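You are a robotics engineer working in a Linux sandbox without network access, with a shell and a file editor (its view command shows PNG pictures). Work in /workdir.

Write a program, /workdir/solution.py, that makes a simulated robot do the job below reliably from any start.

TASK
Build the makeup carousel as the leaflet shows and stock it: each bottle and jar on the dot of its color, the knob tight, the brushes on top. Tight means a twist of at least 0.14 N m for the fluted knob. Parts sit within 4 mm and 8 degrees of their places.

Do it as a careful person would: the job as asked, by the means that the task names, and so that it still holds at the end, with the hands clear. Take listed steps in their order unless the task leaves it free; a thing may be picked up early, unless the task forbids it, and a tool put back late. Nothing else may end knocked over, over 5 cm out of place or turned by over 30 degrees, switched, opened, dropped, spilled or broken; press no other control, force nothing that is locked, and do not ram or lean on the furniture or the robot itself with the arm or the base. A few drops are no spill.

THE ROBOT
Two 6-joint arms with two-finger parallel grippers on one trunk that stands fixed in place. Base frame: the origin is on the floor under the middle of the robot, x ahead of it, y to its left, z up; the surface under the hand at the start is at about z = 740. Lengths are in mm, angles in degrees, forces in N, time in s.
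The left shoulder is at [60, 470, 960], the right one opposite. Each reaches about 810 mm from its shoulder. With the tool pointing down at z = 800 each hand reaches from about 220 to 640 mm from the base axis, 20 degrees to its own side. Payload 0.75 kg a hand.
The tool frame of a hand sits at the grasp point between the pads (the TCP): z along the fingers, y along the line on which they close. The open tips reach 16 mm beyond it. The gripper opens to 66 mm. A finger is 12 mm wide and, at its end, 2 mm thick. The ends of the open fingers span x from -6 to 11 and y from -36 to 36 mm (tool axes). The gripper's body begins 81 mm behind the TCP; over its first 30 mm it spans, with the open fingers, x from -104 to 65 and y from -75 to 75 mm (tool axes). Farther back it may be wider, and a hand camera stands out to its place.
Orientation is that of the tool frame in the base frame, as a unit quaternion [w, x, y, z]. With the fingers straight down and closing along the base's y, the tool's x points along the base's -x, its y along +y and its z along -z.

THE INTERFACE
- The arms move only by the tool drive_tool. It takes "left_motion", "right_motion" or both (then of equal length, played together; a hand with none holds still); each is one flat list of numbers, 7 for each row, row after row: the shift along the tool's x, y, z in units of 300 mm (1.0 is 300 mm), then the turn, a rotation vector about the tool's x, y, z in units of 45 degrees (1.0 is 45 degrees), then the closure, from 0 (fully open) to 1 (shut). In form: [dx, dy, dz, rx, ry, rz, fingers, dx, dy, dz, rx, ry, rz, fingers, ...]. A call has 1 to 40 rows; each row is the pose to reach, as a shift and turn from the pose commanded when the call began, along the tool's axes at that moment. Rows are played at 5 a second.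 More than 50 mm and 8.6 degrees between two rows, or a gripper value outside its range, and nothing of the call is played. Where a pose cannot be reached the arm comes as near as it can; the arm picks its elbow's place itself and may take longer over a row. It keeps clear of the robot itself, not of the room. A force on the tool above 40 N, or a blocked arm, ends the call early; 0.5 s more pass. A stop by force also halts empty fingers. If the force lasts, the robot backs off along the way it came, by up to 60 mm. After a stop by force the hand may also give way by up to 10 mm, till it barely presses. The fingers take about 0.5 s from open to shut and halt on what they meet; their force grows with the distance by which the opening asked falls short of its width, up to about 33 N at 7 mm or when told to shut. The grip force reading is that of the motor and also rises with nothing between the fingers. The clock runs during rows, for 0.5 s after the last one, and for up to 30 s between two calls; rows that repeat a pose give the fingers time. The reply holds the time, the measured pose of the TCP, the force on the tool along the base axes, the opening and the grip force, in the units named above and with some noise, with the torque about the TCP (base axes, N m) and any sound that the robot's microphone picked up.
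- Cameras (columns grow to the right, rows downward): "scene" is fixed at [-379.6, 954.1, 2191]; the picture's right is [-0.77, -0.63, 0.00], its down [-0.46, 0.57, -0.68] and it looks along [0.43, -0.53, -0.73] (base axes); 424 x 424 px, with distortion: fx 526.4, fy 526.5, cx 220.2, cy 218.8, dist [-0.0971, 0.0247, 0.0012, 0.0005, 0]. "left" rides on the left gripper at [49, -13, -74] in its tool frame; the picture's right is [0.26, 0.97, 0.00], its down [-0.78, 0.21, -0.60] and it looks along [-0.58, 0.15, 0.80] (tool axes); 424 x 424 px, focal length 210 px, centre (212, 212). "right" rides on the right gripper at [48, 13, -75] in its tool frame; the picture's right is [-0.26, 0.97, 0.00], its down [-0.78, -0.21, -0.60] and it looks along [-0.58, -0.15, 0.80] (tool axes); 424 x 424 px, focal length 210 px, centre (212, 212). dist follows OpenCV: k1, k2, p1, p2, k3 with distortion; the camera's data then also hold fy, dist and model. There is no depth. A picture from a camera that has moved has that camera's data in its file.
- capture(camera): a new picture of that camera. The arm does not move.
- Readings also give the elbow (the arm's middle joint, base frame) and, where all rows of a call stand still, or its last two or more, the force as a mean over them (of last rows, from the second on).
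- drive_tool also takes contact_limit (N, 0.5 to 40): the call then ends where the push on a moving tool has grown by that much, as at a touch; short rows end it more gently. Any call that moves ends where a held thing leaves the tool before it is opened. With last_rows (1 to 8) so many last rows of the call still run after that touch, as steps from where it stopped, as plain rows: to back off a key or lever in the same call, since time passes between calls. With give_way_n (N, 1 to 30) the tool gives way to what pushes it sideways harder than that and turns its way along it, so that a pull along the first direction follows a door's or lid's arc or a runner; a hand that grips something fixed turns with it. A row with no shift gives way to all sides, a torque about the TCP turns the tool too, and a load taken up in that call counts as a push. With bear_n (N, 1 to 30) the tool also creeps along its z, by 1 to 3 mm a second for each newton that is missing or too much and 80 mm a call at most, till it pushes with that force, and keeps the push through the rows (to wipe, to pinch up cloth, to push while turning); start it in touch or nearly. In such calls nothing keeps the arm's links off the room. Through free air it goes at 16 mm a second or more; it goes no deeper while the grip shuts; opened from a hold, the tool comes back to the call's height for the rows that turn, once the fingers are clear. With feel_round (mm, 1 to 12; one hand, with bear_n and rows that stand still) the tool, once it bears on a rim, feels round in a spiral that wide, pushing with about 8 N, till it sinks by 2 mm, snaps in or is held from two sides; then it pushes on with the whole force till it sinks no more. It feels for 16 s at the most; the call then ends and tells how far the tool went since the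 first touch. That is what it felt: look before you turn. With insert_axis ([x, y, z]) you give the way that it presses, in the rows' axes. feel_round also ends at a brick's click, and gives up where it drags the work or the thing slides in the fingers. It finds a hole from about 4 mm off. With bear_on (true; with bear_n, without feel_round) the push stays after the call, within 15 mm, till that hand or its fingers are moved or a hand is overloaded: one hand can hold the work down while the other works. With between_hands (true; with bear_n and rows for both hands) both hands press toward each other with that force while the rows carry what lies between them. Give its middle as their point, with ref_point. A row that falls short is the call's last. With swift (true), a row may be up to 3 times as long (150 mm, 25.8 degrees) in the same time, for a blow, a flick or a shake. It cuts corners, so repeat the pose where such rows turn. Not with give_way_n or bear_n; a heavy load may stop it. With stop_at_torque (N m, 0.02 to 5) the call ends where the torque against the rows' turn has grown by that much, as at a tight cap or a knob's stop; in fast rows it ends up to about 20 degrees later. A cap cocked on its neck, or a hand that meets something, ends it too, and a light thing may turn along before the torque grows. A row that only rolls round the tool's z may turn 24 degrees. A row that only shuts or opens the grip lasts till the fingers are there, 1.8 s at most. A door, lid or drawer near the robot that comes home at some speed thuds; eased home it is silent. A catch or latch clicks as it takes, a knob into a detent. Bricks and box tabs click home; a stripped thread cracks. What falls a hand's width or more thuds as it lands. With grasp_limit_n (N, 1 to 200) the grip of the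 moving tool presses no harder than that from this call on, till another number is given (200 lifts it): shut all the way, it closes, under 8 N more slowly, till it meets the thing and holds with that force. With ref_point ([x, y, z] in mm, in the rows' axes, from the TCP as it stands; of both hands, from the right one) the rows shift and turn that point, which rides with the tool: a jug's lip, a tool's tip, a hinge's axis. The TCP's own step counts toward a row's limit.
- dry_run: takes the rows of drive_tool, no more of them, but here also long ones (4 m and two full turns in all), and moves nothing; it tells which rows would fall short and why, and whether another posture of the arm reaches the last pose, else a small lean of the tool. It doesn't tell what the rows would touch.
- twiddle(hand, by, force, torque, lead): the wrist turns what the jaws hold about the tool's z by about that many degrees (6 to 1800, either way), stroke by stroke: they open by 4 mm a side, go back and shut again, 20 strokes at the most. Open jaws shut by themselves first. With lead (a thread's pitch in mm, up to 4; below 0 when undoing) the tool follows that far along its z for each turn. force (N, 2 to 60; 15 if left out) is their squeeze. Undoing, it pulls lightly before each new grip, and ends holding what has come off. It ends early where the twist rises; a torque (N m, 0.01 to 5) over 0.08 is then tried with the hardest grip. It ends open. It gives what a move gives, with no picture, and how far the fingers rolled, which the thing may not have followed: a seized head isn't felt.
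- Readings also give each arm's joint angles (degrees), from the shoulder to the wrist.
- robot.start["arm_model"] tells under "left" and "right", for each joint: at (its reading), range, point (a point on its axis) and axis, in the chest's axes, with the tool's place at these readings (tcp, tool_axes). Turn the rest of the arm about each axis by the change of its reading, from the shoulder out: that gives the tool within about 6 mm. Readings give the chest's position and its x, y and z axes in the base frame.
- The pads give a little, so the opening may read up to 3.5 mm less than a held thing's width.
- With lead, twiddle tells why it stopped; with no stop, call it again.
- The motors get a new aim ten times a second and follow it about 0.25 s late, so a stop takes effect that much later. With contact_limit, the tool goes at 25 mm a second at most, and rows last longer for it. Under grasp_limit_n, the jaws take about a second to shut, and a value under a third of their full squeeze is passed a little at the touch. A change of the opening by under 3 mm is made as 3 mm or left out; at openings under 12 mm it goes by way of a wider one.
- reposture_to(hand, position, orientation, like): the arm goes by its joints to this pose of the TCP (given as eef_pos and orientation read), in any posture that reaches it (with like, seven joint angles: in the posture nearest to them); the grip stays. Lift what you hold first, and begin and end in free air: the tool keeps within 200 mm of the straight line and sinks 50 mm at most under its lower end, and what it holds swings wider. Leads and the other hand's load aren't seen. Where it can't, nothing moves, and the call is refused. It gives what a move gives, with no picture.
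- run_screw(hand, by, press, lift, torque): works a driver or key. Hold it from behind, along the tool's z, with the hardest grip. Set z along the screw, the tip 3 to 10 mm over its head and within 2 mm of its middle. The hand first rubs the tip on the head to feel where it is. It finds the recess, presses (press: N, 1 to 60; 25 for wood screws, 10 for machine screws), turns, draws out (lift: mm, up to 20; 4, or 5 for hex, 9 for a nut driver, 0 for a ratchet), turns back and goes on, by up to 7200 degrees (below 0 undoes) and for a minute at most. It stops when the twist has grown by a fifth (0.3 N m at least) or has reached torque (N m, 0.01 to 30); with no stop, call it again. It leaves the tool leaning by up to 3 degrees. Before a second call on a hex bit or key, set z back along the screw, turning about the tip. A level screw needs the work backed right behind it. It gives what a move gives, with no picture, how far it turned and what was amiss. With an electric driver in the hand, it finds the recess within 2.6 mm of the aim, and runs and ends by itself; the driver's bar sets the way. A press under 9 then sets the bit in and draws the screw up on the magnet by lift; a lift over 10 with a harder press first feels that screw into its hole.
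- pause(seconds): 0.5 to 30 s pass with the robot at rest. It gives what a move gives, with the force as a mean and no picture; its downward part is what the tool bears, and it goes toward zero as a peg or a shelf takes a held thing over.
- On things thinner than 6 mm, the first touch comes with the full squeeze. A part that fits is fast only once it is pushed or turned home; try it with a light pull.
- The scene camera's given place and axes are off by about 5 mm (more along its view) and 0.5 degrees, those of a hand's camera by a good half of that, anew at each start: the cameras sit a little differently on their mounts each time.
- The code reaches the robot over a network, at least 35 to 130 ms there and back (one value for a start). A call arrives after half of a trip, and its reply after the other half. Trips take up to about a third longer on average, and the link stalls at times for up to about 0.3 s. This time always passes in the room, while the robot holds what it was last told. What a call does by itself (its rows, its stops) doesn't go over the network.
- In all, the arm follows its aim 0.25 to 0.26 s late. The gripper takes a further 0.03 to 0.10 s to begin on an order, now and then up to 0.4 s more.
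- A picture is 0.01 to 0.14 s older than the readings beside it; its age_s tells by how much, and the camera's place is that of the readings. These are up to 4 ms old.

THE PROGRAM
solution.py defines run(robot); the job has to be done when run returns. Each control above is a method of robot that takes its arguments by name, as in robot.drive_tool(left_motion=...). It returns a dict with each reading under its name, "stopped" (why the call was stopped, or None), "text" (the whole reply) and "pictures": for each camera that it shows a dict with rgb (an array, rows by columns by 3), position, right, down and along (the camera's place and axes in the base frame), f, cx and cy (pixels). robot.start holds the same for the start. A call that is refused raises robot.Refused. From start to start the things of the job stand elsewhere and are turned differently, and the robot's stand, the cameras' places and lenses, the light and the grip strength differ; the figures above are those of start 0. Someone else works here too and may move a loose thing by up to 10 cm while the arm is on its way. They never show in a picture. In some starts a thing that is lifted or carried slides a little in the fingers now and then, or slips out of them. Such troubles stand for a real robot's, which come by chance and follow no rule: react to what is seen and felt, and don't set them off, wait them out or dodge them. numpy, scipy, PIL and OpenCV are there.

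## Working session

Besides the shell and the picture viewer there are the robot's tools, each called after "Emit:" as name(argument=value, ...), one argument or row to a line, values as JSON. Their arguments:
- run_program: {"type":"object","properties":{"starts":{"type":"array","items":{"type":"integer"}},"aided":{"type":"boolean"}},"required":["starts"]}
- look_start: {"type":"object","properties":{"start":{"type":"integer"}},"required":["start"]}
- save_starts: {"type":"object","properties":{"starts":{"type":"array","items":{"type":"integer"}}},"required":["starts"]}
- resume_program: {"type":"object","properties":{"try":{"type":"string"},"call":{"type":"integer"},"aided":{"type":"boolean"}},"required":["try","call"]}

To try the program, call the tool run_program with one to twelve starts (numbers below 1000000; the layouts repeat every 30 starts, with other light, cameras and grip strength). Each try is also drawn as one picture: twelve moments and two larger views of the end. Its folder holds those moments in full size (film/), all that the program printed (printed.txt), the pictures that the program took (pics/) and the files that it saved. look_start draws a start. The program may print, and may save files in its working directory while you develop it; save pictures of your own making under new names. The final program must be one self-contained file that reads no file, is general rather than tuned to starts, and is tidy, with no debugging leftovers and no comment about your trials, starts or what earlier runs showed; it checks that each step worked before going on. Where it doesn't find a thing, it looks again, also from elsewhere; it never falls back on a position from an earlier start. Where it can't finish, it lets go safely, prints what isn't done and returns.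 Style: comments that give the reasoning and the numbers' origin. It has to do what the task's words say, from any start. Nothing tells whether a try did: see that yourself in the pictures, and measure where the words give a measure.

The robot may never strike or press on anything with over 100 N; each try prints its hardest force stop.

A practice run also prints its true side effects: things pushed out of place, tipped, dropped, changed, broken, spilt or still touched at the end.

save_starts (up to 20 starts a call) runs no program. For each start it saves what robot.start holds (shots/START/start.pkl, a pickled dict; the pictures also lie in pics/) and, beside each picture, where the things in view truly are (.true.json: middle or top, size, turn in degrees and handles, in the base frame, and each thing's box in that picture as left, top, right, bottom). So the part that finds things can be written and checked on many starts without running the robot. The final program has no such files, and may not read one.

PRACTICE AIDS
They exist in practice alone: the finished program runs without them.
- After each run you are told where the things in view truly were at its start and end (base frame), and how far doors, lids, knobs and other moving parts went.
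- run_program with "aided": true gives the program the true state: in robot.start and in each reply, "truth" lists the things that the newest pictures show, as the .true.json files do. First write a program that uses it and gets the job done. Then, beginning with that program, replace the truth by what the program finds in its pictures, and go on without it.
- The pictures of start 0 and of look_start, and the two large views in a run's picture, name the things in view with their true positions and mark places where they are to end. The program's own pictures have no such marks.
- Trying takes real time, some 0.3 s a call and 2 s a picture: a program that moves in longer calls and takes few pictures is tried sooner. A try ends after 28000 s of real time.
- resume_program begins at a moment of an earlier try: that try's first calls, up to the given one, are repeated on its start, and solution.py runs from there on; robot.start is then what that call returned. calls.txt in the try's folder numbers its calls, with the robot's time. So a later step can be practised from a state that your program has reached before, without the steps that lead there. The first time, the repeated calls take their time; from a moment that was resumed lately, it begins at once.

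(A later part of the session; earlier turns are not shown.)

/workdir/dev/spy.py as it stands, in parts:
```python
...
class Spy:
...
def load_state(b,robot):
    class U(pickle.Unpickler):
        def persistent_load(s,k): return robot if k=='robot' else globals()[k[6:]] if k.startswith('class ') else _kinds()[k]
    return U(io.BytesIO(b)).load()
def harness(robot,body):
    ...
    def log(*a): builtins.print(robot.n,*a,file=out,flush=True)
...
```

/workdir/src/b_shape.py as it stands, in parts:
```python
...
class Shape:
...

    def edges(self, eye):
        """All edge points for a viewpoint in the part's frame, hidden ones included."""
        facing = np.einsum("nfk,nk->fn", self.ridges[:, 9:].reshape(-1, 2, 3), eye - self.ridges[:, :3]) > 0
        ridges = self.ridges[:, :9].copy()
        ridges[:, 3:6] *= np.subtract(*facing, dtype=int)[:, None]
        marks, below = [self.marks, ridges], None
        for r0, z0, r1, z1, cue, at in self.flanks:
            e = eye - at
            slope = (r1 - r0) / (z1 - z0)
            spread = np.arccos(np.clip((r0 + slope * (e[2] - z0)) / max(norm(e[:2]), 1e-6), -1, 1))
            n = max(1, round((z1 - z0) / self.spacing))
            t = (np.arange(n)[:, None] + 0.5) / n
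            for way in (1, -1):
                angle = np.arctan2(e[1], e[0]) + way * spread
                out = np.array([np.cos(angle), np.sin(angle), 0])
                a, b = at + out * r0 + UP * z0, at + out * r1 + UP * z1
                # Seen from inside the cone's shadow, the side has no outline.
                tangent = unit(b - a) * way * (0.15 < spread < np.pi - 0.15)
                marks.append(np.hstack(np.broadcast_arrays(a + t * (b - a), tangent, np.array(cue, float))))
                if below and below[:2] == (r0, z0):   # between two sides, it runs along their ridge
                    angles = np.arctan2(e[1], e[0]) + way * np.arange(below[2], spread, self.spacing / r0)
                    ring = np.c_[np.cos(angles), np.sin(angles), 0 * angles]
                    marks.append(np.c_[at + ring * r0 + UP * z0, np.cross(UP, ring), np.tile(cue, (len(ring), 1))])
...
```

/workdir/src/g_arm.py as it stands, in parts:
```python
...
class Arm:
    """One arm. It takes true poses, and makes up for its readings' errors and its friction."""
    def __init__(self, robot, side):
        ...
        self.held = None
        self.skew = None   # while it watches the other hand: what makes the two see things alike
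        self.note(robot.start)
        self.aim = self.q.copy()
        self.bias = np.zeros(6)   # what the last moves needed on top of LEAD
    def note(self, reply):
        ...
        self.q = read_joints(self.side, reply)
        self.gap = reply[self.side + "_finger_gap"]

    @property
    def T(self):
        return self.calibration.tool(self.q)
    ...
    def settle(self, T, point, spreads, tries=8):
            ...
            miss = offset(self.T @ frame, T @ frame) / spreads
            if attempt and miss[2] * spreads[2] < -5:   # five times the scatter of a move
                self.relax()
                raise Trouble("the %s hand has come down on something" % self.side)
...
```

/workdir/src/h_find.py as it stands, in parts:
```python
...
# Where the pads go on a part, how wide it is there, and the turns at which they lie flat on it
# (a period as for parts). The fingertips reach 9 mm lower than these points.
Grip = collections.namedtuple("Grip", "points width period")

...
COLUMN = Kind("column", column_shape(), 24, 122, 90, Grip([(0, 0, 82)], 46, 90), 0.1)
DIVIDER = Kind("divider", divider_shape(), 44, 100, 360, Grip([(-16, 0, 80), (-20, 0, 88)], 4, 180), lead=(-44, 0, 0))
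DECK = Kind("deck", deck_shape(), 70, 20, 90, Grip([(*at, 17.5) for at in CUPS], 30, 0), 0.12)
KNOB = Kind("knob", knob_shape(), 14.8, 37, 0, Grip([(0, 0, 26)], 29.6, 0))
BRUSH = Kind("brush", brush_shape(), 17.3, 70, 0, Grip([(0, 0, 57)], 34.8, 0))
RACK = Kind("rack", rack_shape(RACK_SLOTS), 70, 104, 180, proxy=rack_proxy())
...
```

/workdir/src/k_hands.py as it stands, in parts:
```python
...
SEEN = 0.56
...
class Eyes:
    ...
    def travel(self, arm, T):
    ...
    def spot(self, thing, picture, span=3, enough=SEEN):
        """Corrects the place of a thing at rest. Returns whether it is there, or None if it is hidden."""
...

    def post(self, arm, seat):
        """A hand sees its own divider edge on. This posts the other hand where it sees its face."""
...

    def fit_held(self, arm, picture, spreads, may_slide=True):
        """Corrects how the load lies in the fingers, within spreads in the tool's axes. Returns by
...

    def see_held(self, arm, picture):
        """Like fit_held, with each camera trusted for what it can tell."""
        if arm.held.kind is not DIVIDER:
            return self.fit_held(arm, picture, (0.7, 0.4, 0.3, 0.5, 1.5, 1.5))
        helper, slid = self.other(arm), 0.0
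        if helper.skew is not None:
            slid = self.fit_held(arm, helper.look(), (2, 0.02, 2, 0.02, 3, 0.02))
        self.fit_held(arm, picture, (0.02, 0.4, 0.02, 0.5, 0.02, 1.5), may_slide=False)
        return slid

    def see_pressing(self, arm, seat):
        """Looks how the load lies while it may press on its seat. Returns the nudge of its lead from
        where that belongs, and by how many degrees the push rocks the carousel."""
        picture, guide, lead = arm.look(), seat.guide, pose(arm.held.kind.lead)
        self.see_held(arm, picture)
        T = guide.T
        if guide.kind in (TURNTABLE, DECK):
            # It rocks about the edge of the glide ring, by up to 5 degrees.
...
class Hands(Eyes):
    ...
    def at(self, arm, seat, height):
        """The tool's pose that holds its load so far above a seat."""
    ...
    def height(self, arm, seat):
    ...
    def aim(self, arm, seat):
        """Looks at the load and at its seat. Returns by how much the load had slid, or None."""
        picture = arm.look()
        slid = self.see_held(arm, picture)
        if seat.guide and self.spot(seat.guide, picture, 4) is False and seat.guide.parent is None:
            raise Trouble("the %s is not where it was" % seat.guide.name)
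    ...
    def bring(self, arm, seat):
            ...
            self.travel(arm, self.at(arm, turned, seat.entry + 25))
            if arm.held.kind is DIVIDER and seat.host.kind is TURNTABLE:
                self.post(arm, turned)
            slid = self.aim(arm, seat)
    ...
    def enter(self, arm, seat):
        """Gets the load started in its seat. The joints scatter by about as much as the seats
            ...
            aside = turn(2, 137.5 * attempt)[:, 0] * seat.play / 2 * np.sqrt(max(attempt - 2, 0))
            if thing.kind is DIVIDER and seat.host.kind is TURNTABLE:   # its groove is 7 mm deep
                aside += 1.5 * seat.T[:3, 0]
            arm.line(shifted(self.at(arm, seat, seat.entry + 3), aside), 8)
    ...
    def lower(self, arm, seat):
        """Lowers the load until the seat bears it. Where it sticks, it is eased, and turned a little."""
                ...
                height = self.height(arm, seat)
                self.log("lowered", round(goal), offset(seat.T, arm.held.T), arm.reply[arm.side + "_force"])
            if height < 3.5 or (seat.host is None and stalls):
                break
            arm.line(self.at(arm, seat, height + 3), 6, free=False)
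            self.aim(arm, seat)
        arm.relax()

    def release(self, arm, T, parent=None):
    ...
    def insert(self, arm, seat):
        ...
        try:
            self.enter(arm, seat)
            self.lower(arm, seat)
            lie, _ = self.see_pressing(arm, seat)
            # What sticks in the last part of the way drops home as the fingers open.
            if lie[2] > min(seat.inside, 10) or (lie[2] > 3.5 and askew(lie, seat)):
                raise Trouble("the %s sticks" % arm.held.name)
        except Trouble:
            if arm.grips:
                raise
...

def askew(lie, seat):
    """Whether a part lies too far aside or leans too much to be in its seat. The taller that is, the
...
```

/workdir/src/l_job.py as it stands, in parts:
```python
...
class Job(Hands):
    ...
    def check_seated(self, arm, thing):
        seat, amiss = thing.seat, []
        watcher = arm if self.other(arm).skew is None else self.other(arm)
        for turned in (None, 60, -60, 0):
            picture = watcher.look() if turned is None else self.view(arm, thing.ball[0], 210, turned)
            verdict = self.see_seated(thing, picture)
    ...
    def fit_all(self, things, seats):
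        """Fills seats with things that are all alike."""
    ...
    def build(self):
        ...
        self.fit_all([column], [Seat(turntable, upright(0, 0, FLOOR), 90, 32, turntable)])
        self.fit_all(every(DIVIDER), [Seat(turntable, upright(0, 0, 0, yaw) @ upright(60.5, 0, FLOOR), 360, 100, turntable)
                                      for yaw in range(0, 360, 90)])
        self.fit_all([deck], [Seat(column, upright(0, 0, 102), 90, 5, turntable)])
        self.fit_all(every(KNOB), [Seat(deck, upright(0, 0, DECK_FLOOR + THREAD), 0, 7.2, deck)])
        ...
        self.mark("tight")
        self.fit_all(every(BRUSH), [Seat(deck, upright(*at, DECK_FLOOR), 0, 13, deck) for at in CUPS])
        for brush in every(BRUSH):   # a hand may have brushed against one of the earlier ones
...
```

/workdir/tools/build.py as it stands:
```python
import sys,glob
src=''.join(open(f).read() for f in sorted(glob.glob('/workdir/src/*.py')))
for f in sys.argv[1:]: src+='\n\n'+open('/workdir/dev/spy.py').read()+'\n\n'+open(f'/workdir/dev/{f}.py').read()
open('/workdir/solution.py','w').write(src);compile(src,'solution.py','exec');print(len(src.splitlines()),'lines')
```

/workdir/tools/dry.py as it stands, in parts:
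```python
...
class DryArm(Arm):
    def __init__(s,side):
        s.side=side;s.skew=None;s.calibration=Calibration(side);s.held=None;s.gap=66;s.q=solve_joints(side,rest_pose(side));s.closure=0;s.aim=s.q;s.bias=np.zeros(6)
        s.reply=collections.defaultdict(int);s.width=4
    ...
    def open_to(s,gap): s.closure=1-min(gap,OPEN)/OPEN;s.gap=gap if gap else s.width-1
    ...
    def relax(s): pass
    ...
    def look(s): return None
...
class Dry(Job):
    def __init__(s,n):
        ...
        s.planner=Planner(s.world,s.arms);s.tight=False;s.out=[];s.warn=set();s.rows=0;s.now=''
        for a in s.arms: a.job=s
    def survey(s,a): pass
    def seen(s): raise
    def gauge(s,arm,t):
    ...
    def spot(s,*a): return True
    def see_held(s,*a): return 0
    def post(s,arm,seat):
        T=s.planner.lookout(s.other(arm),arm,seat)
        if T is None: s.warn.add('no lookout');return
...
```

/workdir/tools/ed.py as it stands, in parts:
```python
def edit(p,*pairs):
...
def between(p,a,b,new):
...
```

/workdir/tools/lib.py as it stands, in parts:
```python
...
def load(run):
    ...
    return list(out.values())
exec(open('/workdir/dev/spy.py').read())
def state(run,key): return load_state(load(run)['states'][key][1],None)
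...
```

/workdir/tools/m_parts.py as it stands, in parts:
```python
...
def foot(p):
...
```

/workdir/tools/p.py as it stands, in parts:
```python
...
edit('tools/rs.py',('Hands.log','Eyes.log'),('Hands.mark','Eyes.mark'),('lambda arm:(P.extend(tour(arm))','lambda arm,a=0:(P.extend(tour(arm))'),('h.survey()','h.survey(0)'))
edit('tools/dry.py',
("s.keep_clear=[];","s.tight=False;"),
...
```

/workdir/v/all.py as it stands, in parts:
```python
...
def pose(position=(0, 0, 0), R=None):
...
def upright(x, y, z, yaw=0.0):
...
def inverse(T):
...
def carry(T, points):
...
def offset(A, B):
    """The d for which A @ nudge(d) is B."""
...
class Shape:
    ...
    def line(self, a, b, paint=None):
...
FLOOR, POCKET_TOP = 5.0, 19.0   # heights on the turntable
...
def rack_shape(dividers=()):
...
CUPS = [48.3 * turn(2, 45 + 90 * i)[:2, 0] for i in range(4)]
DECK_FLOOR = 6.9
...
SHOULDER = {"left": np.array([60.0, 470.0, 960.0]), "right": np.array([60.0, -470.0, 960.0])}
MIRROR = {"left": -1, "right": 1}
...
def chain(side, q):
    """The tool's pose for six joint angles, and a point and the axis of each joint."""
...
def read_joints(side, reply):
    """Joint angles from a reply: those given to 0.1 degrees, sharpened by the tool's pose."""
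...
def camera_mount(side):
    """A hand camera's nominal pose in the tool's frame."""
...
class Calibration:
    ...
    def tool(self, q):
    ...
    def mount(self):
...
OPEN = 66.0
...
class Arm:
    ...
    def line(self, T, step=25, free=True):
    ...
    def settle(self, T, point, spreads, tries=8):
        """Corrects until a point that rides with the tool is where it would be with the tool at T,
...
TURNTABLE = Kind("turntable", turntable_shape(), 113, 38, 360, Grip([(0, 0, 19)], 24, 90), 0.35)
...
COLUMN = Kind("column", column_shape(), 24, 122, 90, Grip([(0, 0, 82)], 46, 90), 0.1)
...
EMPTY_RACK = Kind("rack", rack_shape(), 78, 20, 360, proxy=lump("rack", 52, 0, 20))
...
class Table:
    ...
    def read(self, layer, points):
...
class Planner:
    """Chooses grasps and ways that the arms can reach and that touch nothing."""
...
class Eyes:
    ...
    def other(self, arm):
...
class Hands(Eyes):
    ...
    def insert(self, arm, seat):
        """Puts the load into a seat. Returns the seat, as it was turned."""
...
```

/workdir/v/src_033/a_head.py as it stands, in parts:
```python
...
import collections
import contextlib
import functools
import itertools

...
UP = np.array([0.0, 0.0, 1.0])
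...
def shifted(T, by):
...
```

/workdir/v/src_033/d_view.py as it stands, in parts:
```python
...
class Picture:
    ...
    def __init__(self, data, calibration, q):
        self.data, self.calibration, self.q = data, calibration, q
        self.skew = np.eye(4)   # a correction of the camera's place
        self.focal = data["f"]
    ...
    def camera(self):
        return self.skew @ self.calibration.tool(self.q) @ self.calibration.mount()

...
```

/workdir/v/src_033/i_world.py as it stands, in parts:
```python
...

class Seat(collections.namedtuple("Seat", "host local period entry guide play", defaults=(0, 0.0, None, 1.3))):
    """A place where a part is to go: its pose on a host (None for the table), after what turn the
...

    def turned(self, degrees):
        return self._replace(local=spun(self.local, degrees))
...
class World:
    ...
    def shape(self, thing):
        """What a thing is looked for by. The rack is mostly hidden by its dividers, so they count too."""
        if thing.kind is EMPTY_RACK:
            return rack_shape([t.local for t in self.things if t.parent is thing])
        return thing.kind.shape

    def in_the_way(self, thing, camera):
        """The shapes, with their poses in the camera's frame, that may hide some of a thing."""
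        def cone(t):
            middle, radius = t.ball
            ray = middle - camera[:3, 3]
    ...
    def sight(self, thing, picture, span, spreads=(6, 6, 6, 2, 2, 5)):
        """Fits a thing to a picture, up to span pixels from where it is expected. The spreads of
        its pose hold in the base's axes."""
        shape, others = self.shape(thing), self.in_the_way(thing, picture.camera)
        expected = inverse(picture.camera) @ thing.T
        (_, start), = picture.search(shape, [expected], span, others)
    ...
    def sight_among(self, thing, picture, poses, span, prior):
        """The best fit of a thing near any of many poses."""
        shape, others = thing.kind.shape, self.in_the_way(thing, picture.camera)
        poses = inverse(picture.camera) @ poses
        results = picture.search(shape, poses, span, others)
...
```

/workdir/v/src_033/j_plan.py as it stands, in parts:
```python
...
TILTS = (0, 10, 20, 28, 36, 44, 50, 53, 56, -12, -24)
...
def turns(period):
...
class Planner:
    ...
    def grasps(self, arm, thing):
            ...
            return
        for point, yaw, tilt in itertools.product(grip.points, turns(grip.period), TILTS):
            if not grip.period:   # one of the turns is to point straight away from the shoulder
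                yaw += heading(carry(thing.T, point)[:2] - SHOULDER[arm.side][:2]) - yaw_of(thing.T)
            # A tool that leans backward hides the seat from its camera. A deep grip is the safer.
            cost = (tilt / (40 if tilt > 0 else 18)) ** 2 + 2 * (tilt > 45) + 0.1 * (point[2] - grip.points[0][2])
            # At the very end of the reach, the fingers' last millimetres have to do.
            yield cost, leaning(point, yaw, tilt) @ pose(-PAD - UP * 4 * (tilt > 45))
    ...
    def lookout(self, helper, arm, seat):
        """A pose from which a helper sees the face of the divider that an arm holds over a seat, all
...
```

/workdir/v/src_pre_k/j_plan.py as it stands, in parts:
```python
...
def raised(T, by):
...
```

```bash
cd /workdir; cat > v/e2.py <<'E'
import sys;sys.path.insert(0,'/workdir/tools')
from lib import *
np.set_printoptions(precision=5)
for run in ('034_start27','034_start3'):
  L=load(run)
  r=L['log'][0][2];print({k:v for k,v in r['pictures']['left'].items() if k!='rgb'})
  last=r;M={'left':[],'right':[]}
  for i,(n,kw,r) in enumerate(L['log']):
    if 'left_eef_pos' in r: last=r;li=i
    for s,d in r.get('pictures',{}).items():
        if s!='scene' and li>=i-1:
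            C=pose(d['position'],np.stack([d['right'],d['down'],d['along']],1))
            u,_,vt=np.linalg.svd(C[:3,:3]);C[:3,:3]=u@vt
            M[s].append(offset(camera_mount(s),inverse(chain(s,read_joints(s,last))[0])@C))
  for s in M:
    m=np.array(M[s]);print(run,s,len(m),'first',m[0],'\n  median',np.median(m,0),'\n  sd',m.std(0),'\n  max',np.abs(m-np.median(m,0)).max(0))
  print(L['log'][597][2].keys(), L['log'][597][2].get('text'))
E
python3 v/e2.py
```

```text
{'position': array([ 232.6,   52.8, 1155.7]), 'right': array([-0.2524,  0.9674,  0.0162]), 'down': array([0.7811, 0.1939, 0.5936]), 'along': array([ 0.5712,  0.1625, -0.8046]), 'f': 210.2, 'cx': 212.0, 'cy': 212.0, 'age_s': 0.023}
034_start27 left 105 first [ 0.21105 -0.96583  0.23841 -0.00141  0.05175  0.00915] 
  median [-0.04452 -0.83739  0.07166 -0.02001  0.0225  -0.02156] 
  sd [0.46445 0.36035 0.33883 0.04241 0.03961 0.04917] 
  max [0.88074 1.27255 0.84765 0.12703 0.13221 0.30961]
034_start27 right 108 first [ 0.58937 -0.9871  -0.36886 -0.06012  0.00081  0.09461] 
  median [ 0.63182 -0.20465  0.15844 -0.07353 -0.00268  0.08543] 
  sd [0.53979 0.45791 0.41511 0.03842 0.03157 0.04292] 
  max [1.71452 0.97767 0.83097 0.09965 0.07608 0.10727]
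dict_keys(['stopped', 'text', 'taken', 'truth', 'pictures']) taken
{'position': array([ 230. ,   66.8, 1146.8]), 'right': array([-0.2523,  0.9676,  0.0133]), 'down': array([0.7804, 0.1953, 0.594 ]), 'along': array([ 0.5721,  0.1602, -0.8044]), 'f': 210.2, 'cx': 212.0, 'cy': 212.0, 'age_s': 0.052}
034_start3 left 66 first [ 0.68596 -0.43909  0.52926 -0.04369 -0.0488  -0.02481] 
  median [ 0.30935 -0.53497  0.1818  -0.06424 -0.04968 -0.00027] 
  sd [0.34907 0.43177 0.45811 0.03022 0.0291  0.03431] 
  max [1.0814  1.11368 0.91107 0.10334 0.10186 0.09472]
034_start3 right 118 first [ 0.72608 -0.12691  0.08241 -0.06198 -0.10015  0.05181] 
  median [ 0.31892 -0.12696  0.17    -0.06134 -0.08276  0.1056 ] 
  sd [0.61481 0.39787 0.40155 0.03997 0.0381  0.03711] 
  max [1.45221 1.14486 1.36134 0.09927 0.15871 0.11928]
dict_keys(['stopped', 'text', 'time', 'left_eef_pos', 'left_orientation', 'left_force', 'left_mean force', 'left_torque', 'left_finger_gap', 'left_grip_force', 'left_joint angles', 'left_elbow', 'right_eef_pos', 'right_orientation', 'right_force', 'right_mean force', 'right_torque', 'right_finger_gap', 'right_grip_force', 'right_joint angles', 'right_elbow', "right joints allow a turn about the tool's z of", 'chest position', 'chest axes', 'truth', 'pictures']) time: 1044.8
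left_eef_pos: [302.7, 468.1, 1076.0]
left_orientation: [0.014, 0.031, 0.999, -0.015]
left_force: [3.7, 0.3, 0.6]
left_mean force: [3.85, -0.24, 0.99]
left_torque: [-0.09, -0.11, -0.04]
left_finger_gap: 66.1
left_grip_force: 0.0
left_joint angles: [-1.0, -23.0, 0.0, 109.9, 1.8, 91.6, -4.5]
left_elbow: [-2.0, 469.1, 1259.0]
right_eef_pos: [577.5, -348.8, 831.6]
right_orientation: [0.16, 0.303, 0.939, -0.033]
right_force: [-3.3, -0.6, 3.4]
right_mean force: [0.3, -0.09, 5.44]
right_torque: [-0.13, -0.3, 0.1]
right_finger_gap: 2.9
right_grip_force: 33.3
right_joint angles: [18.3, 36.0, 0.0, 83.3, -18.4, 49.3, 64.7]
right_elbow: [273.1, -399.1, 1168.0]
right joints allow a turn about the tool's z of: [110.0, -240.0]
chest position: [0.0, 0.3, 959.9]
chest axes: [[1.0, 0.0, 0.0001], [0.0, 1.0, -0.0001], [-0.0001, 0.0001, 1.0]]
```

```bash
cd /workdir; cat > v/e3.py <<'E'
import sys;sys.path.insert(0,'/workdir/tools')
from lib import *
np.set_printoptions(precision=3)
def campose(d):
    C=pose(d['position'],np.stack([d['right'],d['down'],d['along']],1));u,_,vt=np.linalg.svd(C[:3,:3]);C[:3,:3]=u@vt;return C
def eef(s,r):
    w,x,y,z=r[s+'_orientation'];return pose(r[s+'_eef_pos'],Rotation.from_quat([x,y,z,w]).as_matrix())
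def raw(s,r): k=MIRROR[s];return np.array(r[s+"_joint angles"])[[0, 1, 3, 4, 5, 6]] * (k, 1, 1, k, 1, k)
for run in ('034_start27','034_start3'):
  L=load(run)['log']
  for s in SHOULDER:
    A=[];B=[];C=[];D=[];Q=[]
    for i,(n,kw,r) in enumerate(L):
      if n=='capture' and kw['camera']==s and 'left_eef_pos' in L[i-1][2]:
        last=L[i-1][2];E=eef(s,last);J=chain(s,raw(s,last))[0];K=campose(r['pictures'][s])@inverse(camera_mount(s))
        A.append(offset(E,J));B.append(offset(E,K));C.append(offset(J,K));D.append(K[:3,3]-E[:3,3]);Q.append(J[:3,3]-E[:3,3])
    print(run,s,len(A))
    for nm,m in (('eef-joints',A),('eef-cam',B),('joints-cam',C),('base eef-cam',D),('base eef-joint',Q)): print('  ',nm,np.mean(m,0),np.std(m,0))
  # still arm: steadiness of eef vs joint FK
  X=[]
  for i,(n,kw,r) in enumerate(L[:760]):
    if i>590 and i<640 and 'left_eef_pos' in r: X.append(np.r_[i,eef('left',r)[:3,3]-chain('left',raw('left',r))[0][:3,3],r['chest position']])
  if run.endswith('27'): print(np.array(X)[::2])
E
python3 v/e3.py
```

```text
034_start27 left 104
   eef-joints [ 0.124  0.014  0.063 -0.001  0.052  0.042] [0.281 0.242 0.268 0.061 0.06  0.064]
   eef-cam [ 0.471 -0.204  0.489 -0.006  0.01  -0.004] [0.485 0.473 0.224 0.064 0.053 0.059]
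   joints-cam [ 0.347 -0.218  0.426 -0.005 -0.042 -0.046] [0.566 0.525 0.321 0.057 0.049 0.049]
   base eef-cam [-0.664  0.347 -0.603] [0.157 0.171 0.179]
   base eef-joint [ 0.003  0.044 -0.067] [0.285 0.24  0.289]
034_start27 right 107
   eef-joints [ 0.015  0.012  0.097 -0.006  0.047 -0.052] [0.272 0.28  0.311 0.056 0.064 0.067]
   eef-cam [-0.141  0.396  0.182 -0.027 -0.041  0.037] [0.577 0.626 0.183 0.053 0.056 0.049]
   joints-cam [-0.156  0.384  0.085 -0.022 -0.088  0.089] [0.632 0.615 0.303 0.059 0.052 0.05 ]
   base eef-cam [-0.454  0.803 -0.174] [0.178 0.161 0.173]
   base eef-joint [-0.05   0.005 -0.101] [0.286 0.242 0.326]
[[591.      0.026  -0.015  -0.27    0.1     0.    960.   ]
 [593.      0.025   0.086   0.278   0.1     0.    960.   ]
 [596.     -0.134   0.066  -0.318   0.1     0.    960.   ]
 [601.     -0.234  -0.246   0.497   0.1     0.    960.   ]
 [603.     -0.034  -0.346   0.397   0.1     0.    960.   ]
 [606.      0.18    0.013   0.187   0.1     0.    960.   ]
 [609.      0.177   0.07    0.162   0.1     0.    960.   ]
 [614.      0.578   0.464  -0.331   0.1     0.    960.   ]
 [618.      0.075  -0.017   0.096   0.1     0.    960.   ]
 [620.      0.375  -0.117   0.396   0.1     0.    960.   ]
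 [622.      0.373   0.011  -0.091   0.1     0.    960.   ]
 [624.      0.031  -0.135  -0.175   0.1     0.    960.   ]
 [626.     -0.37   -0.245   0.541   0.1     0.    960.   ]
 [628.     -0.372   0.083  -0.047   0.1     0.1   960.   ]
 [630.     -0.372  -0.017  -0.047   0.1     0.    960.   ]
 [634.     -0.472  -0.217  -0.047   0.1     0.    960.   ]
 [637.      0.116  -0.12    0.114   0.1     0.    960.   ]
 [639.      0.22   -0.216  -0.154   0.1     0.    960.   ]]
034_start3 left 65
   eef-joints [ 0.085 -0.01   0.041  0.003  0.045  0.053] [0.253 0.26  0.278 0.063 0.06  0.06 ]
   eef-cam [ 0.178  0.163  0.362  0.029 -0.039  0.063] [0.558 0.358 0.25  0.051 0.053 0.041]
   joints-cam [ 0.093  0.173  0.321  0.026 -0.084  0.01 ] [0.601 0.388 0.369 0.054 0.044 0.043]
   base eef-cam [-0.193  0.577 -0.487] [0.178 0.149 0.172]
   base eef-joint [-0.063  0.003 -0.041] [0.252 0.23  0.31 ]
034_start3 right 117
   eef-joints [ 0.061 -0.025  0.055  0.009  0.048 -0.047] [0.262 0.24  0.269 0.061 0.053 0.063]
   eef-cam [-0.093  0.012  0.169  0.019 -0.028  0.099] [0.494 0.605 0.228 0.06  0.048 0.053]
   joints-cam [-0.154  0.037  0.114  0.009 -0.077  0.146] [0.524 0.611 0.311 0.05  0.049 0.044]
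   base eef-cam [ 0.234  0.721 -0.136] [0.166 0.198 0.197]
   base eef-joint [ 0.001  0.008 -0.058] [0.26  0.232 0.284]
```

```bash
cd /workdir; cat > v/e4.py <<'E'
import sys;sys.path.insert(0,'/workdir/tools')
from lib import *
L=load('034_start27')['log']
for i in range(600,604): r=L[i][2];print(i,r['right_eef_pos'],r['right_force'],r.get('right_mean force'))
# z force of the moving arm over all drive calls, by run
for run in sorted(glob.glob('runs/034*')):
    run=run[5:];L=load(run)['log'];lines=open(f'runs/{run}/log.txt').read().splitlines()
    press=set()
    for l in lines:
        w=l.split()
        if len(w)>1 and w[1] in('lowered','lie','slid','twist','brace','friction','grip'): press|=set(range(int(w[0])-3,int(w[0])+3))
    F=[(r[k[:-7]+'_force'][2],i) for i,(n,kw,r) in enumerate(L) if n=='drive_tool' and i not in press for k in kw if 'motion' in k]
    print(run,np.percentile([f for f,_ in F],[1,10,50,90,99]),sorted(F)[-5:])
E
python3 v/e4.py
```

```text
600 [329.7, 38.1, 956.6] [2.5, 5.7, 4.3] None
601 [330.2, 36.4, 958.2] [2.1, 5.5, -5.9] None
602 [332.3, 39.1, 965.8] [-9.3, -16.2, -4.9] None
603 [332.4, 39.2, 965.7] [-1.4, -3.1, -1.2] None
034_start15 [-6.84 -3.4   1.1   4.    5.25] [(5.2, 1125), (5.3, 362), (5.4, 333), (5.6, 706), (8.4, 625)]
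034_start17 [-7.18 -5.2   0.5   4.02  5.58] [(5.7, 906), (5.7, 1212), (5.9, 1213), (6.0, 1269), (6.0, 1436)]
034_start20 [-6.4  -2.51  1.5   3.6   4.8 ] [(4.5, 879), (4.8, 482), (4.8, 852), (5.1, 932), (5.4, 25)]
034_start22 [-6.23 -3.5   1.2   3.6   4.41] [(4.4, 941), (4.4, 969), (4.5, 919), (4.8, 448), (4.9, 882)]
034_start27 [-7.   -4.14  1.    3.9   4.85] [(4.7, 949), (4.9, 277), (4.9, 1016), (4.9, 1019), (5.1, 48)]
034_start3 [-6.23 -3.18  1.6   3.8   4.43] [(4.4, 352), (4.4, 682), (4.6, 930), (4.6, 933), (4.9, 2)]
034_start34 [-6.76 -3.26  1.4   3.9   4.93] [(4.9, 2), (4.9, 917), (5.0, 234), (5.1, 49), (5.2, 335)]
034_start9 [-6.07 -3.78  0.7   3.8   4.81] [(4.7, 957), (4.8, 113), (4.9, 24), (4.9, 312), (6.1, 25)]
```

```bash
cd /workdir; cp -r src v/src_034; cat > v/p1.py <<'E'
import sys;sys.path.insert(0,'/workdir/tools')
from ed import *
# readings shared by both arms
edit('src/g_arm.py',
("""        self.skew = None   # while it watches the other hand: what makes the two see things alike
        self.note(robot.start)
""","""        self.skew = None   # while it watches the other hand: the shift that makes the two see alike
        self.mate = None
        self.note(robot.start)
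"""),
("""        self.gap = reply[self.side + "_finger_gap"]
""","""        self.gap = reply[self.side + "_finger_gap"]
        if self.mate and self.mate.reply is not reply:   # an arm at rest creeps by millimetres
            self.mate.note(reply)
"""),
("""            if attempt and miss[2] * spreads[2] < -5:   # five times the scatter of a move
""","""            # That is five times the scatter of a move, and more force than friction feigns.
            if attempt and miss[2] * spreads[2] < -5 and self.reply[self.side + "_force"][2] > 7:
"""))
edit('src/d_view.py',
("self.skew = np.eye(4)   # a correction of the camera's place","self.skew = np.zeros(3)   # a correction of the camera's place"),
("return self.skew @ self.calibration.tool(self.q) @ self.calibration.mount()","return shifted(self.calibration.tool(self.q) @ self.calibration.mount(), self.skew)"))
edit('src/b_shape.py',
("""    def edges(self, eye):
""","""    def joined(self, other, height):
        \"\"\"This shape with the edges of another one that stands on its axis.\"\"\"
        both = copy.copy(self)
        both.marks = np.vstack([self.marks, other.marks + np.r_[UP * height, np.zeros(6)]])
        both.flanks = self.flanks + [(r0, z0 + height, r1, z1 + height, *rest) for r0, z0, r1, z1, *rest in other.flanks]
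        return both

    def edges(self, eye):
"""))
edit('src/a_head.py',("import contextlib\n","import contextlib\nimport copy\n"))
edit('src/i_world.py',
("""        \"\"\"What a thing is looked for by. The rack is mostly hidden by its dividers, so they count too.\"\"\"
        if thing.kind is EMPTY_RACK:
            return rack_shape([t.local for t in self.things if t.parent is thing])
        return thing.kind.shape
""","""        \"\"\"What a thing is looked for by. The rack is mostly hidden by its dividers, so they count
        too. So does the turntable's column, which is much nearer to a camera above.\"\"\"
        riders = [t for t in self.things if t.parent is thing]
        if thing.kind is EMPTY_RACK:
            return rack_shape([t.local for t in riders])
        if any(t.kind is COLUMN and t.seat for t in riders):
            return thing.kind.shape.joined(COLUMN.shape, FLOOR)
        return thing.kind.shape
"""),
("shape, others = thing.kind.shape, self.in_the_way(thing, picture.camera)\n        poses","shape, others = self.shape(thing), self.in_the_way(thing, picture.camera)\n        poses"),
("""class Seat(collections.namedtuple("Seat", "host local period entry guide play", defaults=(0, 0.0, None, 1.3))):""",
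"""class Seat(collections.namedtuple("Seat", "host local period entry guide play", defaults=(0, 0.0, None, 1.3))):"""))
E
python3 v/p1.py; grep -n "inside\|\.entry" src/*.py
```

```text
src/b_shape.py:93:                # Seen from inside the cone's shadow, the side has no outline.
src/b_shape.py:152:    """From where to where (0 to 1) the way from each point to the eye is inside a convex solid."""
src/d_view.py:101:        inside = ((i >= 3) & (i < size - 3)).all(-1)
src/d_view.py:103:        return inside & self.open[i[..., 1], i[..., 0]]
src/e_kin.py:49:    """How awkward a posture is: 0 well inside the joints' ranges, infinite outside them."""
src/i_world.py:56:    def inside(self):
src/i_world.py:58:        return self.entry - min(6.5, self.entry / 2)
src/j_plan.py:81:        return max(TRAVEL_Z - seat.T[2, 3], seat.entry + 25, 35)
src/k_hands.py:203:                np.linspace(0, min(seat.entry + 2, 24), 3), leans, leans, leans[::3] if thing.kind.period else [0])]
src/k_hands.py:213:        return True if aside < 4.5 and d[2] < min(6, seat.entry / 2) and lean_of(T) < 6 else T
src/k_hands.py:279:            self.travel(arm, self.at(arm, turned, seat.entry + 25))
src/k_hands.py:298:            arm.line(shifted(self.at(arm, seat, seat.entry + 3), aside), 8)
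src/k_hands.py:301:            over = shifted(self.at(arm, seat, seat.entry + 3), aside)
src/k_hands.py:304:                arm.line(raised(over, -3 - min(9, seat.entry + 1.5) - push), 4, free=False)
src/k_hands.py:308:                if lie[2] < seat.inside:
src/k_hands.py:310:                if lie[2] > seat.entry - 2 or rock > 2.5:
src/k_hands.py:352:            if lie[2] > min(seat.inside, 10) or (lie[2] > 3.5 and askew(lie, seat)):
src/k_hands.py:365:    return norm(lie[:2]) > 4 + seat.entry / 35 or norm(lie[3:5]) > 7
```

```bash
cd /workdir; cat > v/p2.py <<'E'
import sys;sys.path.insert(0,'/workdir/tools')
from ed import *
between('src/i_world.py','class Seat(','    def turned(','''class Seat(collections.namedtuple("Seat", "host local period entry guide play chamfer",
                                  defaults=(0, 0.0, None, 1.3, 6.5))):
    """A place where a part is to go: its pose on a host (None for the table), after what turn the
    part fits again (0: any), how far above the seat it first touches, the thing to aim by, from
    how far aside the part still finds its way in, and how deep it may sink on a miss."""

    @property
    def T(self):
        return self.local if self.host is None else self.host.T @ self.local

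    @property
    def inside(self):
        """Below this height, the part is past the chamfers."""
        return self.entry - min(self.chamfer, self.entry / 2)

''')
between('src/k_hands.py','    def post(','    def fit_held(','''    def watcher(self, arm):
        """The arm whose camera best shows how an arm's load meets its seat."""
        return arm if self.other(arm).skew is None else self.other(arm)

    def post(self, arm, seat):
        """A hand sees its own divider edge on. This posts the other hand where it sees its face."""
        helper, guide = self.other(arm), seat.guide
        T = self.planner.lookout(helper, arm, seat)
        if T is None:
            return
        self.travel(helper, T)
        helper.open_to(OPEN)
        across, along = helper.look(), arm.look()
        for picture in (across, along):
            self.spot(guide, picture, 4)
        # The arms' calibrations differ by a millimetre or two. What both see takes that out.
        fit, top = self.world.sight(guide, across, 4, (3, 3, 1.5, 0.2, 0.2, 0.5)), UP * seat.entry
        helper.skew = across.skew = (carry(guide.T, top) - carry(across.camera @ fit.T, top)) * (fit.match > SEEN)
        self.log("post", helper.skew, round(fit.match, 2), round(fit.visible, 2))
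        if self.see_held(arm, across) is not None:
            self.see_held(arm, along)

''')
between('src/k_hands.py','    def see_held(','        T = guide.T\n','''    def see_held(self, arm, picture):
        """Like fit_held, with each camera trusted for what it can tell."""
        if arm.held.kind is not DIVIDER:
            return self.fit_held(arm, picture, (0.7, 0.4, 0.3, 0.5, 1.5, 1.5))
        if picture.calibration is not arm.calibration:
            return self.fit_held(arm, picture, (2, 0.02, 2, 0.02, 3, 0.02))
        return self.fit_held(arm, picture, (0.02, 0.4, 0.02, 0.5, 0.02, 1.5), may_slide=False) or 0.0

    def see_pressing(self, arm, seat):
        """Looks how the load lies while it may press on its seat. Returns the nudge of its lead from
        where that belongs, and by how many degrees the push rocks the carousel."""
        picture, guide, lead = self.watcher(arm).look(), seat.guide, pose(arm.held.kind.lead)
        self.see_held(arm, picture)
''')
edit('src/k_hands.py',
("""        picture = arm.look()
        slid = self.see_held(arm, picture)
""","""        picture = self.watcher(arm).look()
        slid = self.see_held(arm, picture)
"""),
("raised(over, -3 - min(9, seat.entry + 1.5) - push)","raised(over, -3 - min(seat.chamfer + 2.5, seat.entry + 1.5) - push)"),
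("""                self.log("lowered", round(goal), offset(seat.T, arm.held.T), arm.reply[arm.side + "_force"])
""","""                self.log("lowered", round(goal), offset(seat.T, arm.held.T), arm.reply[arm.side + "_force"])
                if self.watcher(arm) is not arm and 17 < height < 28 < before:
                    self.realign(arm, seat)
"""),
("""            arm.line(self.at(arm, seat, height + 3), 6, free=False)
            self.aim(arm, seat)
        arm.relax()
""","""            arm.line(self.at(arm, seat, np.clip(seat.inside - 2, height + 3, height + 10)), 6, free=False)
            self.realign(arm, seat)
        arm.relax()

    def realign(self, arm, seat):
        \"\"\"Lines the load up again on its way down. A divider that slides down the column can turn
        the carousel, and would then miss its second groove, which is 15 mm high.\"\"\"
        self.aim(arm, seat)
        T = self.at(arm, seat, self.height(arm, seat))
        if arm.held.kind is DIVIDER:
            arm.settle(T, carry(arm.held.local, DIVIDER.lead), (1.5, 1.5, 4, 2, 2, 0.8), 2)
"""))
edit('src/l_job.py',
("""        watcher = arm if self.other(arm).skew is None else self.other(arm)
""",""),
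("picture = watcher.look() if turned","picture = self.watcher(arm).look() if turned"),
("""        self.fit_all(every(DIVIDER), [Seat(turntable, upright(0, 0, 0, yaw) @ upright(60.5, 0, FLOOR), 360, 100, turntable)
                                      for yaw in range(0, 360, 90)])
""","""        grooves = [upright(0, 0, 0, yaw) @ upright(60.5, 0, FLOOR) for yaw in range(0, 360, 90)]
        self.fit_all(every(DIVIDER), [Seat(turntable, T, 360, 100, turntable, chamfer=3.5) for T in grooves])
"""),
("[Seat(deck, upright(*at, DECK_FLOOR), 0, 13, deck) for at in CUPS]","[Seat(deck, upright(*at, DECK_FLOOR), 0, 13, deck, chamfer=4.5) for at in CUPS]"))
edit('src/h_find.py',
("""# (a period as for parts). The fingertips reach 9 mm lower than these points.
Grip = collections.namedtuple("Grip", "points width period")""","""# (a period as for parts). The fingertips reach 9 mm lower than these points. With the tool's best
# tilt, its camera sees past the part's top to its foot.
Grip = collections.namedtuple("Grip", "points width period tilt", defaults=[0])"""),
("Grip([(-16, 0, 80), (-20, 0, 88)], 4, 180)","Grip([(-16, 0, 80), (-20, 0, 88)], 4, 180, 13)"),
("Grip([(0, 0, 57)], 34.8, 0)","Grip([(0, 0, 57)], 34.8, 0, 15)"))
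edit('src/j_plan.py',
("""        for point, yaw, tilt in itertools.product(grip.points, turns(grip.period), TILTS):
""","""        tilts = [tilt for tilt in TILTS if tilt >= grip.tilt - 24]
        for point, yaw, tilt in itertools.product(grip.points, turns(grip.period), tilts):
"""),
("""            cost = (tilt / (40 if tilt > 0 else 18)) ** 2 + 2 * (tilt > 45) + 0.1 * (point[2] - grip.points[0][2])
""","""            cost = (max(tilt, 0) / 40) ** 2 + (min(tilt - grip.tilt, 0) / 18) ** 2 + 2 * (tilt > 45)
            cost += 0.1 * (point[2] - grip.points[0][2])
"""))
edit('tools/dry.py',("s.side=side;s.skew=None;","s.side=side;s.skew=None;s.mate=None;"))
E
python3 v/p2.py; grep -n "class Eyes" -A12 src/k_hands.py
```

```text
20:class Eyes:
21-    """Moves the hand cameras about, and keeps the world model true to their pictures."""
22-
23-    def __init__(self, robot):
24-        self.world = World()
25-        self.arms = [Arm(robot, "left"), Arm(robot, "right")]
26-        self.planner = Planner(self.world, self.arms)
27-
28-    def other(self, arm):
29-        return self.arms[arm is self.arms[0]]
30-
31-    def tour(self, arm, aside=0):
32-        """Pictures of an arm's half of the table, taken from high above anything on it."""
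```

```bash
cd /workdir; cat > v/p3.py <<'E'
import sys,re;sys.path.insert(0,'/workdir/tools')
from ed import *
edit('src/k_hands.py',
("""        self.arms = [Arm(robot, "left"), Arm(robot, "right")]
        self.planner = Planner(self.world, self.arms)

    def other(self, arm):
        return self.arms[arm is self.arms[0]]
""","""        self.arms = left, right = Arm(robot, "left"), Arm(robot, "right")
        left.mate, right.mate = right, left
        self.planner = Planner(self.world, self.arms)
"""),
("""    def watcher(self, arm):
        \"\"\"The arm whose camera best shows how an arm's load meets its seat.\"\"\"
        return arm if self.other(arm).skew is None else self.other(arm)

""",""),
("self.other(arm)","arm.mate"),("self.watcher(arm)","arm.watcher"),
("""                if arm.watcher is not arm and 17 < height < 28 < before:
                    self.realign(arm, seat)
""",""),
("""            if arm.held.kind is DIVIDER and seat.host.kind is TURNTABLE:
""","""            if grooved(arm.held, seat):
"""),
("""            if thing.kind is DIVIDER and seat.host.kind is TURNTABLE:   # its groove is 7 mm deep
""","""            if grooved(thing, seat):   # the groove is 7 mm deep
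"""),
("""            self.enter(arm, seat)
            self.lower(arm, seat)
""","""            self.enter(arm, seat)
            if grooved(arm.held, seat):
                # Sliding down the column, it can turn the carousel, and would then miss its second
                # groove, which is 15 mm high.
                self.lower(arm, seat._replace(local=raised(seat.local, 23)))
                self.realign(arm, seat)
            self.lower(arm, seat)
"""),
("""        \"\"\"Lines the load up again on its way down. A divider that slides down the column can turn
        the carousel, and would then miss its second groove, which is 15 mm high.\"\"\"
        self.aim(arm, seat)
        T = self.at(arm, seat, self.height(arm, seat))
        if arm.held.kind is DIVIDER:
""","""        \"\"\"Looks again, part way down, and lines a divider up with its grooves.\"\"\"
        self.aim(arm, seat)
        if grooved(arm.held, seat):
            T = self.at(arm, seat, self.height(arm, seat))
"""),
("""def askew(lie, seat):""","""def grooved(thing, seat):
    \"\"\"Whether a thing is a divider on its way into the carousel.\"\"\"
    return thing.kind is DIVIDER and seat.host.kind is TURNTABLE


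def askew(lie, seat):"""))
edit('src/l_job.py',("self.watcher(arm)","arm.watcher"))
edit('src/g_arm.py',("""    @property
    def mass(self):""","""    @property
    def watcher(self):
        \"\"\"The arm whose camera best shows how this one's load meets its seat.\"\"\"
        return self if self.mate.skew is None else self.mate

    @property
    def mass(self):"""))
edit('tools/dry.py',("s.other(arm)","arm.mate"),("        for a in s.arms: a.job=s\n","        for a in s.arms: a.job=s\n        s.arms[0].mate,s.arms[1].mate=s.arms[::-1]\n"),("def see_held(s,*a): return 0","def see_held(s,*a): return 0\n    def realign(s,*a): pass"))
edit('dev/spy.py',("    return U(io.BytesIO(b)).load()","    h=U(io.BytesIO(b)).load();h.arms[0].mate,h.arms[1].mate=h.arms[::-1]\n    return h"))
E
python3 v/p3.py; grep -n "other(" src/*.py; cd tools; (python3 dry.py $(seq 0 2 29) > ../v/dryA.txt 2>&1 &); python3 dry.py $(seq 1 2 29) > ../v/dryB.txt 2>&1; sleep 20; cat ../v/dryA.txt ../v/dryB.txt | sort -n | sed -E 's/^([0-9]+ \[[0-9, ]+\]).*col:/\1 col:/'
```

```text
0 [611, 528] col:r0 div:r3 [280 0.80] div:r3 [280 0.80] div:r1 [283 0.79] div:r1 [283 0.79] dec:r0 kno:r0 bru:l1 bru:l0 bru:r0 bru:l0 3155 31  
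1 [575, 541] col:l1 div:r3 [229 0.92] div:r3 [283 0.79] div:r2 [283 0.79] div:r0 [280 0.80] dec:r0 kno:l0 bru:l2 bru:l1 bru:l0 bru:l0 3270 34  
2 [573, 522] col:l0 div:r3 [282 0.80] div:r3 [282 0.80] div:r1 [281 0.80] div:r1 [230 0.93] dec:r0 kno:r0 bru:l0 bru:l0 bru:l0 bru:l0 2858 25  
3 [573, 522] col:l1 div:r3 [282 0.80] div:r3 [281 0.80] div:r1 [283 0.79] div:r0 [282 0.80] dec:r0 kno:r0 bru:l1 bru:l0 bru:l0 bru:l0 3352 32  
4 [573, 522] col:l0 div:r3 [282 0.80] div:r3 [231 0.92] div:r1 [230 0.93] div:r1 [281 0.80] dec:r0 kno:r0 bru:l0 bru:l0 bru:l0 bru:l0 3085 28  
5 [594, 544] col:l0 div:r3 [283 0.79] div:r3 [280 0.80] div:r3 [280 0.80] div:r2 [283 0.79] dec:r0 kno:l0 bru:l1 bru:l1 bru:l0 bru:l0 3043 30  
6 [587, 519] col:r0 div:r3 [229 0.92] div:r3 [280 0.80] div:r1 [283 0.79] div:r1 [283 0.79] dec:r0 kno:r1 bru:l1 bru:l1 bru:l0 bru:l0 3004 29  
7 [568, 516] col:l0 div:r3 [282 0.80] div:r3 [231 0.93] div:r1 [281 0.80] div:r1 [230 0.93] dec:r0 kno:r0 bru:l0 bru:l0 bru:l0 bru:l0 3029 27  
8 [597, 530] col:l0 div:r3 [280 0.80] div:r3 [280 0.80] div:r2 [283 0.79] div:r1 [283 0.79] dec:r0 kno:r0 bru:l1 bru:l0 bru:l0 bru:l0 3411 26  
9 [573, 522] col:l0 div:r3 [231 0.92] div:r3 [282 0.80] div:r1 [281 0.80] div:r1 [230 0.93] dec:r1 kno:l0 bru:l0 bru:l0 bru:l0 bru:l0 2923 25  
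10 [573, 522] col:l0 div:r3 [282 0.80] div:r3 [229 0.92] div:r1 [281 0.80] div:r1 [283 0.79] dec:r0 kno:r0 bru:l0 bru:l0 bru:l0 bru:l0 3391 25  
11 [532, 532] col:l0 div:r3 [282 0.80] div:r3 [282 0.80] div:r1 [281 0.80] div:r1 [230 0.93] dec:r0 kno:r0 bru:l0 bru:l0 bru:l0 bru:l0 3156 30  
12 [550, 515] col:l0 div:r3 [282 0.80] div:r3 [231 0.93] div:r1 [281 0.81] div:r1 [230 0.93] dec:r0 kno:r0 bru:l0 bru:l0 bru:l0 bru:l0 3120 29  
13 [586, 499] col:l0 div:r3 [282 0.80] div:r3 [282 0.80] div:r1 [281 0.81] div:r1 [230 0.93] dec:r0 kno:l0 bru:l1 bru:l0 bru:l0 bru:l0 3190 28  
14 [582, 513] col:l0 div:r3 [282 0.80] div:r3 [231 0.92] div:r1 [281 0.80] div:r1 [230 0.93] dec:r0 kno:l0 bru:l0 bru:l0 bru:l0 bru:l0 3157 29  
15 [524, 541] col:l0 div:r4 [231 0.92] div:r3 [282 0.80] div:r2 [229 0.77] div:r2 [230 0.93] dec:r0 kno:l0 bru:l0 bru:l0 bru:l0 bru:l0 3065 32  
16 [575, 541] col:l0 div:r3 [280 0.80] div:r3 [283 0.79] div:r2 [283 0.79] div:r0 [280 0.80] dec:r1 kno:r0 bru:l0 bru:l0 bru:l0 bru:l0 3428 33  
17 [555, 520] col:l0 div:r3 [282 0.80] div:r3 [282 0.80] div:r1 [281 0.80] div:r1 [230 0.93] dec:r0 kno:l0 bru:l1 bru:l0 bru:l0 bru:l0 3009 33  
18 [559, 525] col:l0 div:r3 [282 0.80] div:r3 [282 0.80] div:r1 [281 0.80] div:r1 [230 0.93] dec:r0 kno:r0 bru:l0 bru:l0 bru:l0 bru:l0 3024 27  
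19 [555, 520] col:l0 div:r3 [231 0.93] div:r3 [282 0.80] div:r2 [229 0.78] div:r1 [230 0.93] dec:r0 kno:r0 bru:l0 bru:l0 bru:l0 bru:l0 3145 27  
20 [577, 508] col:l0 div:r3 [282 0.80] div:r3 [282 0.80] div:r1 [281 0.80] div:r1 [230 0.93] dec:r0 kno:l0 bru:l0 bru:l0 bru:l0 bru:l0 3100 26  
21 [555, 520] col:l0 div:r3 [231 0.93] div:r3 [282 0.80] div:r1 [281 0.80] div:r1 [230 0.93] dec:r1 kno:l0 bru:l0 bru:l0 bru:l0 bru:l0 3296 29  
22 [573, 522] col:l0 div:r3 [282 0.80] div:r3 [282 0.80] div:r1 [281 0.80] div:r1 [230 0.93] dec:r1 kno:r0 bru:l0 bru:l0 bru:l0 bru:l0 3364 27  
23 [582, 513] col:l0 div:r3 [231 0.92] div:r3 [282 0.80] div:r1 [281 0.80] div:r1 [230 0.93] dec:r0 kno:r0 bru:l1 bru:l0 bru:l0 bru:r0 3387 31  
24 [611, 528] col:l1 div:r3 [280 0.80] div:r3 [280 0.80] div:r1 [283 0.79] div:r1 [283 0.79] dec:r0 kno:r0 bru:l2 bru:l1 bru:l1 bru:l0 2983 38  
25 [573, 522] col:l0 div:r3 [282 0.80] div:r3 [282 0.80] div:r1 [281 0.80] div:r1 [230 0.93] dec:r0 kno:r0 bru:l2 bru:l2 bru:l1 bru:l0 3160 31  
26 [590, 485] col:l0 div:r3 [282 0.80] div:r3 [231 0.93] div:r1 [281 0.81] div:r1 [230 0.93] dec:r0 kno:r0 bru:l1 bru:l0 bru:l0 bru:l0 3196 30  
27 [541, 524] col:l0 div:r3 [231 0.93] div:r3 [282 0.80] div:r1 [281 0.81] div:r1 [230 0.93] dec:r0 kno:l0 bru:l2 bru:l0 bru:l0 bru:l0 3461 31  
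28 [582, 513] col:l0 div:r3 [282 0.80] div:r3 [231 0.92] div:r1 [281 0.80] div:r1 [230 0.93] dec:r1 kno:r0 bru:l1 bru:l0 bru:l0 bru:l0 3180 32  
29 [573, 522] col:l0 div:r3 [229 0.92] div:r3 [282 0.80] div:r1 [281 0.80] div:r1 [230 0.93] dec:r0 kno:r0 bru:l0 bru:l0 bru:l0 bru:l0 3028 33  
```

```bash
cd /workdir; free -m; df -h /workdir | tail -1; du -sh runs; python3 tools/build.py full
```

```text
               total        used        free      shared  buff/cache   available
Mem:            3984         369        3405          13         458        3615
Swap:              0           0           0
/dev/vda        252G  8.7G   73G  11% /
6.7G	runs
2560 lines
```

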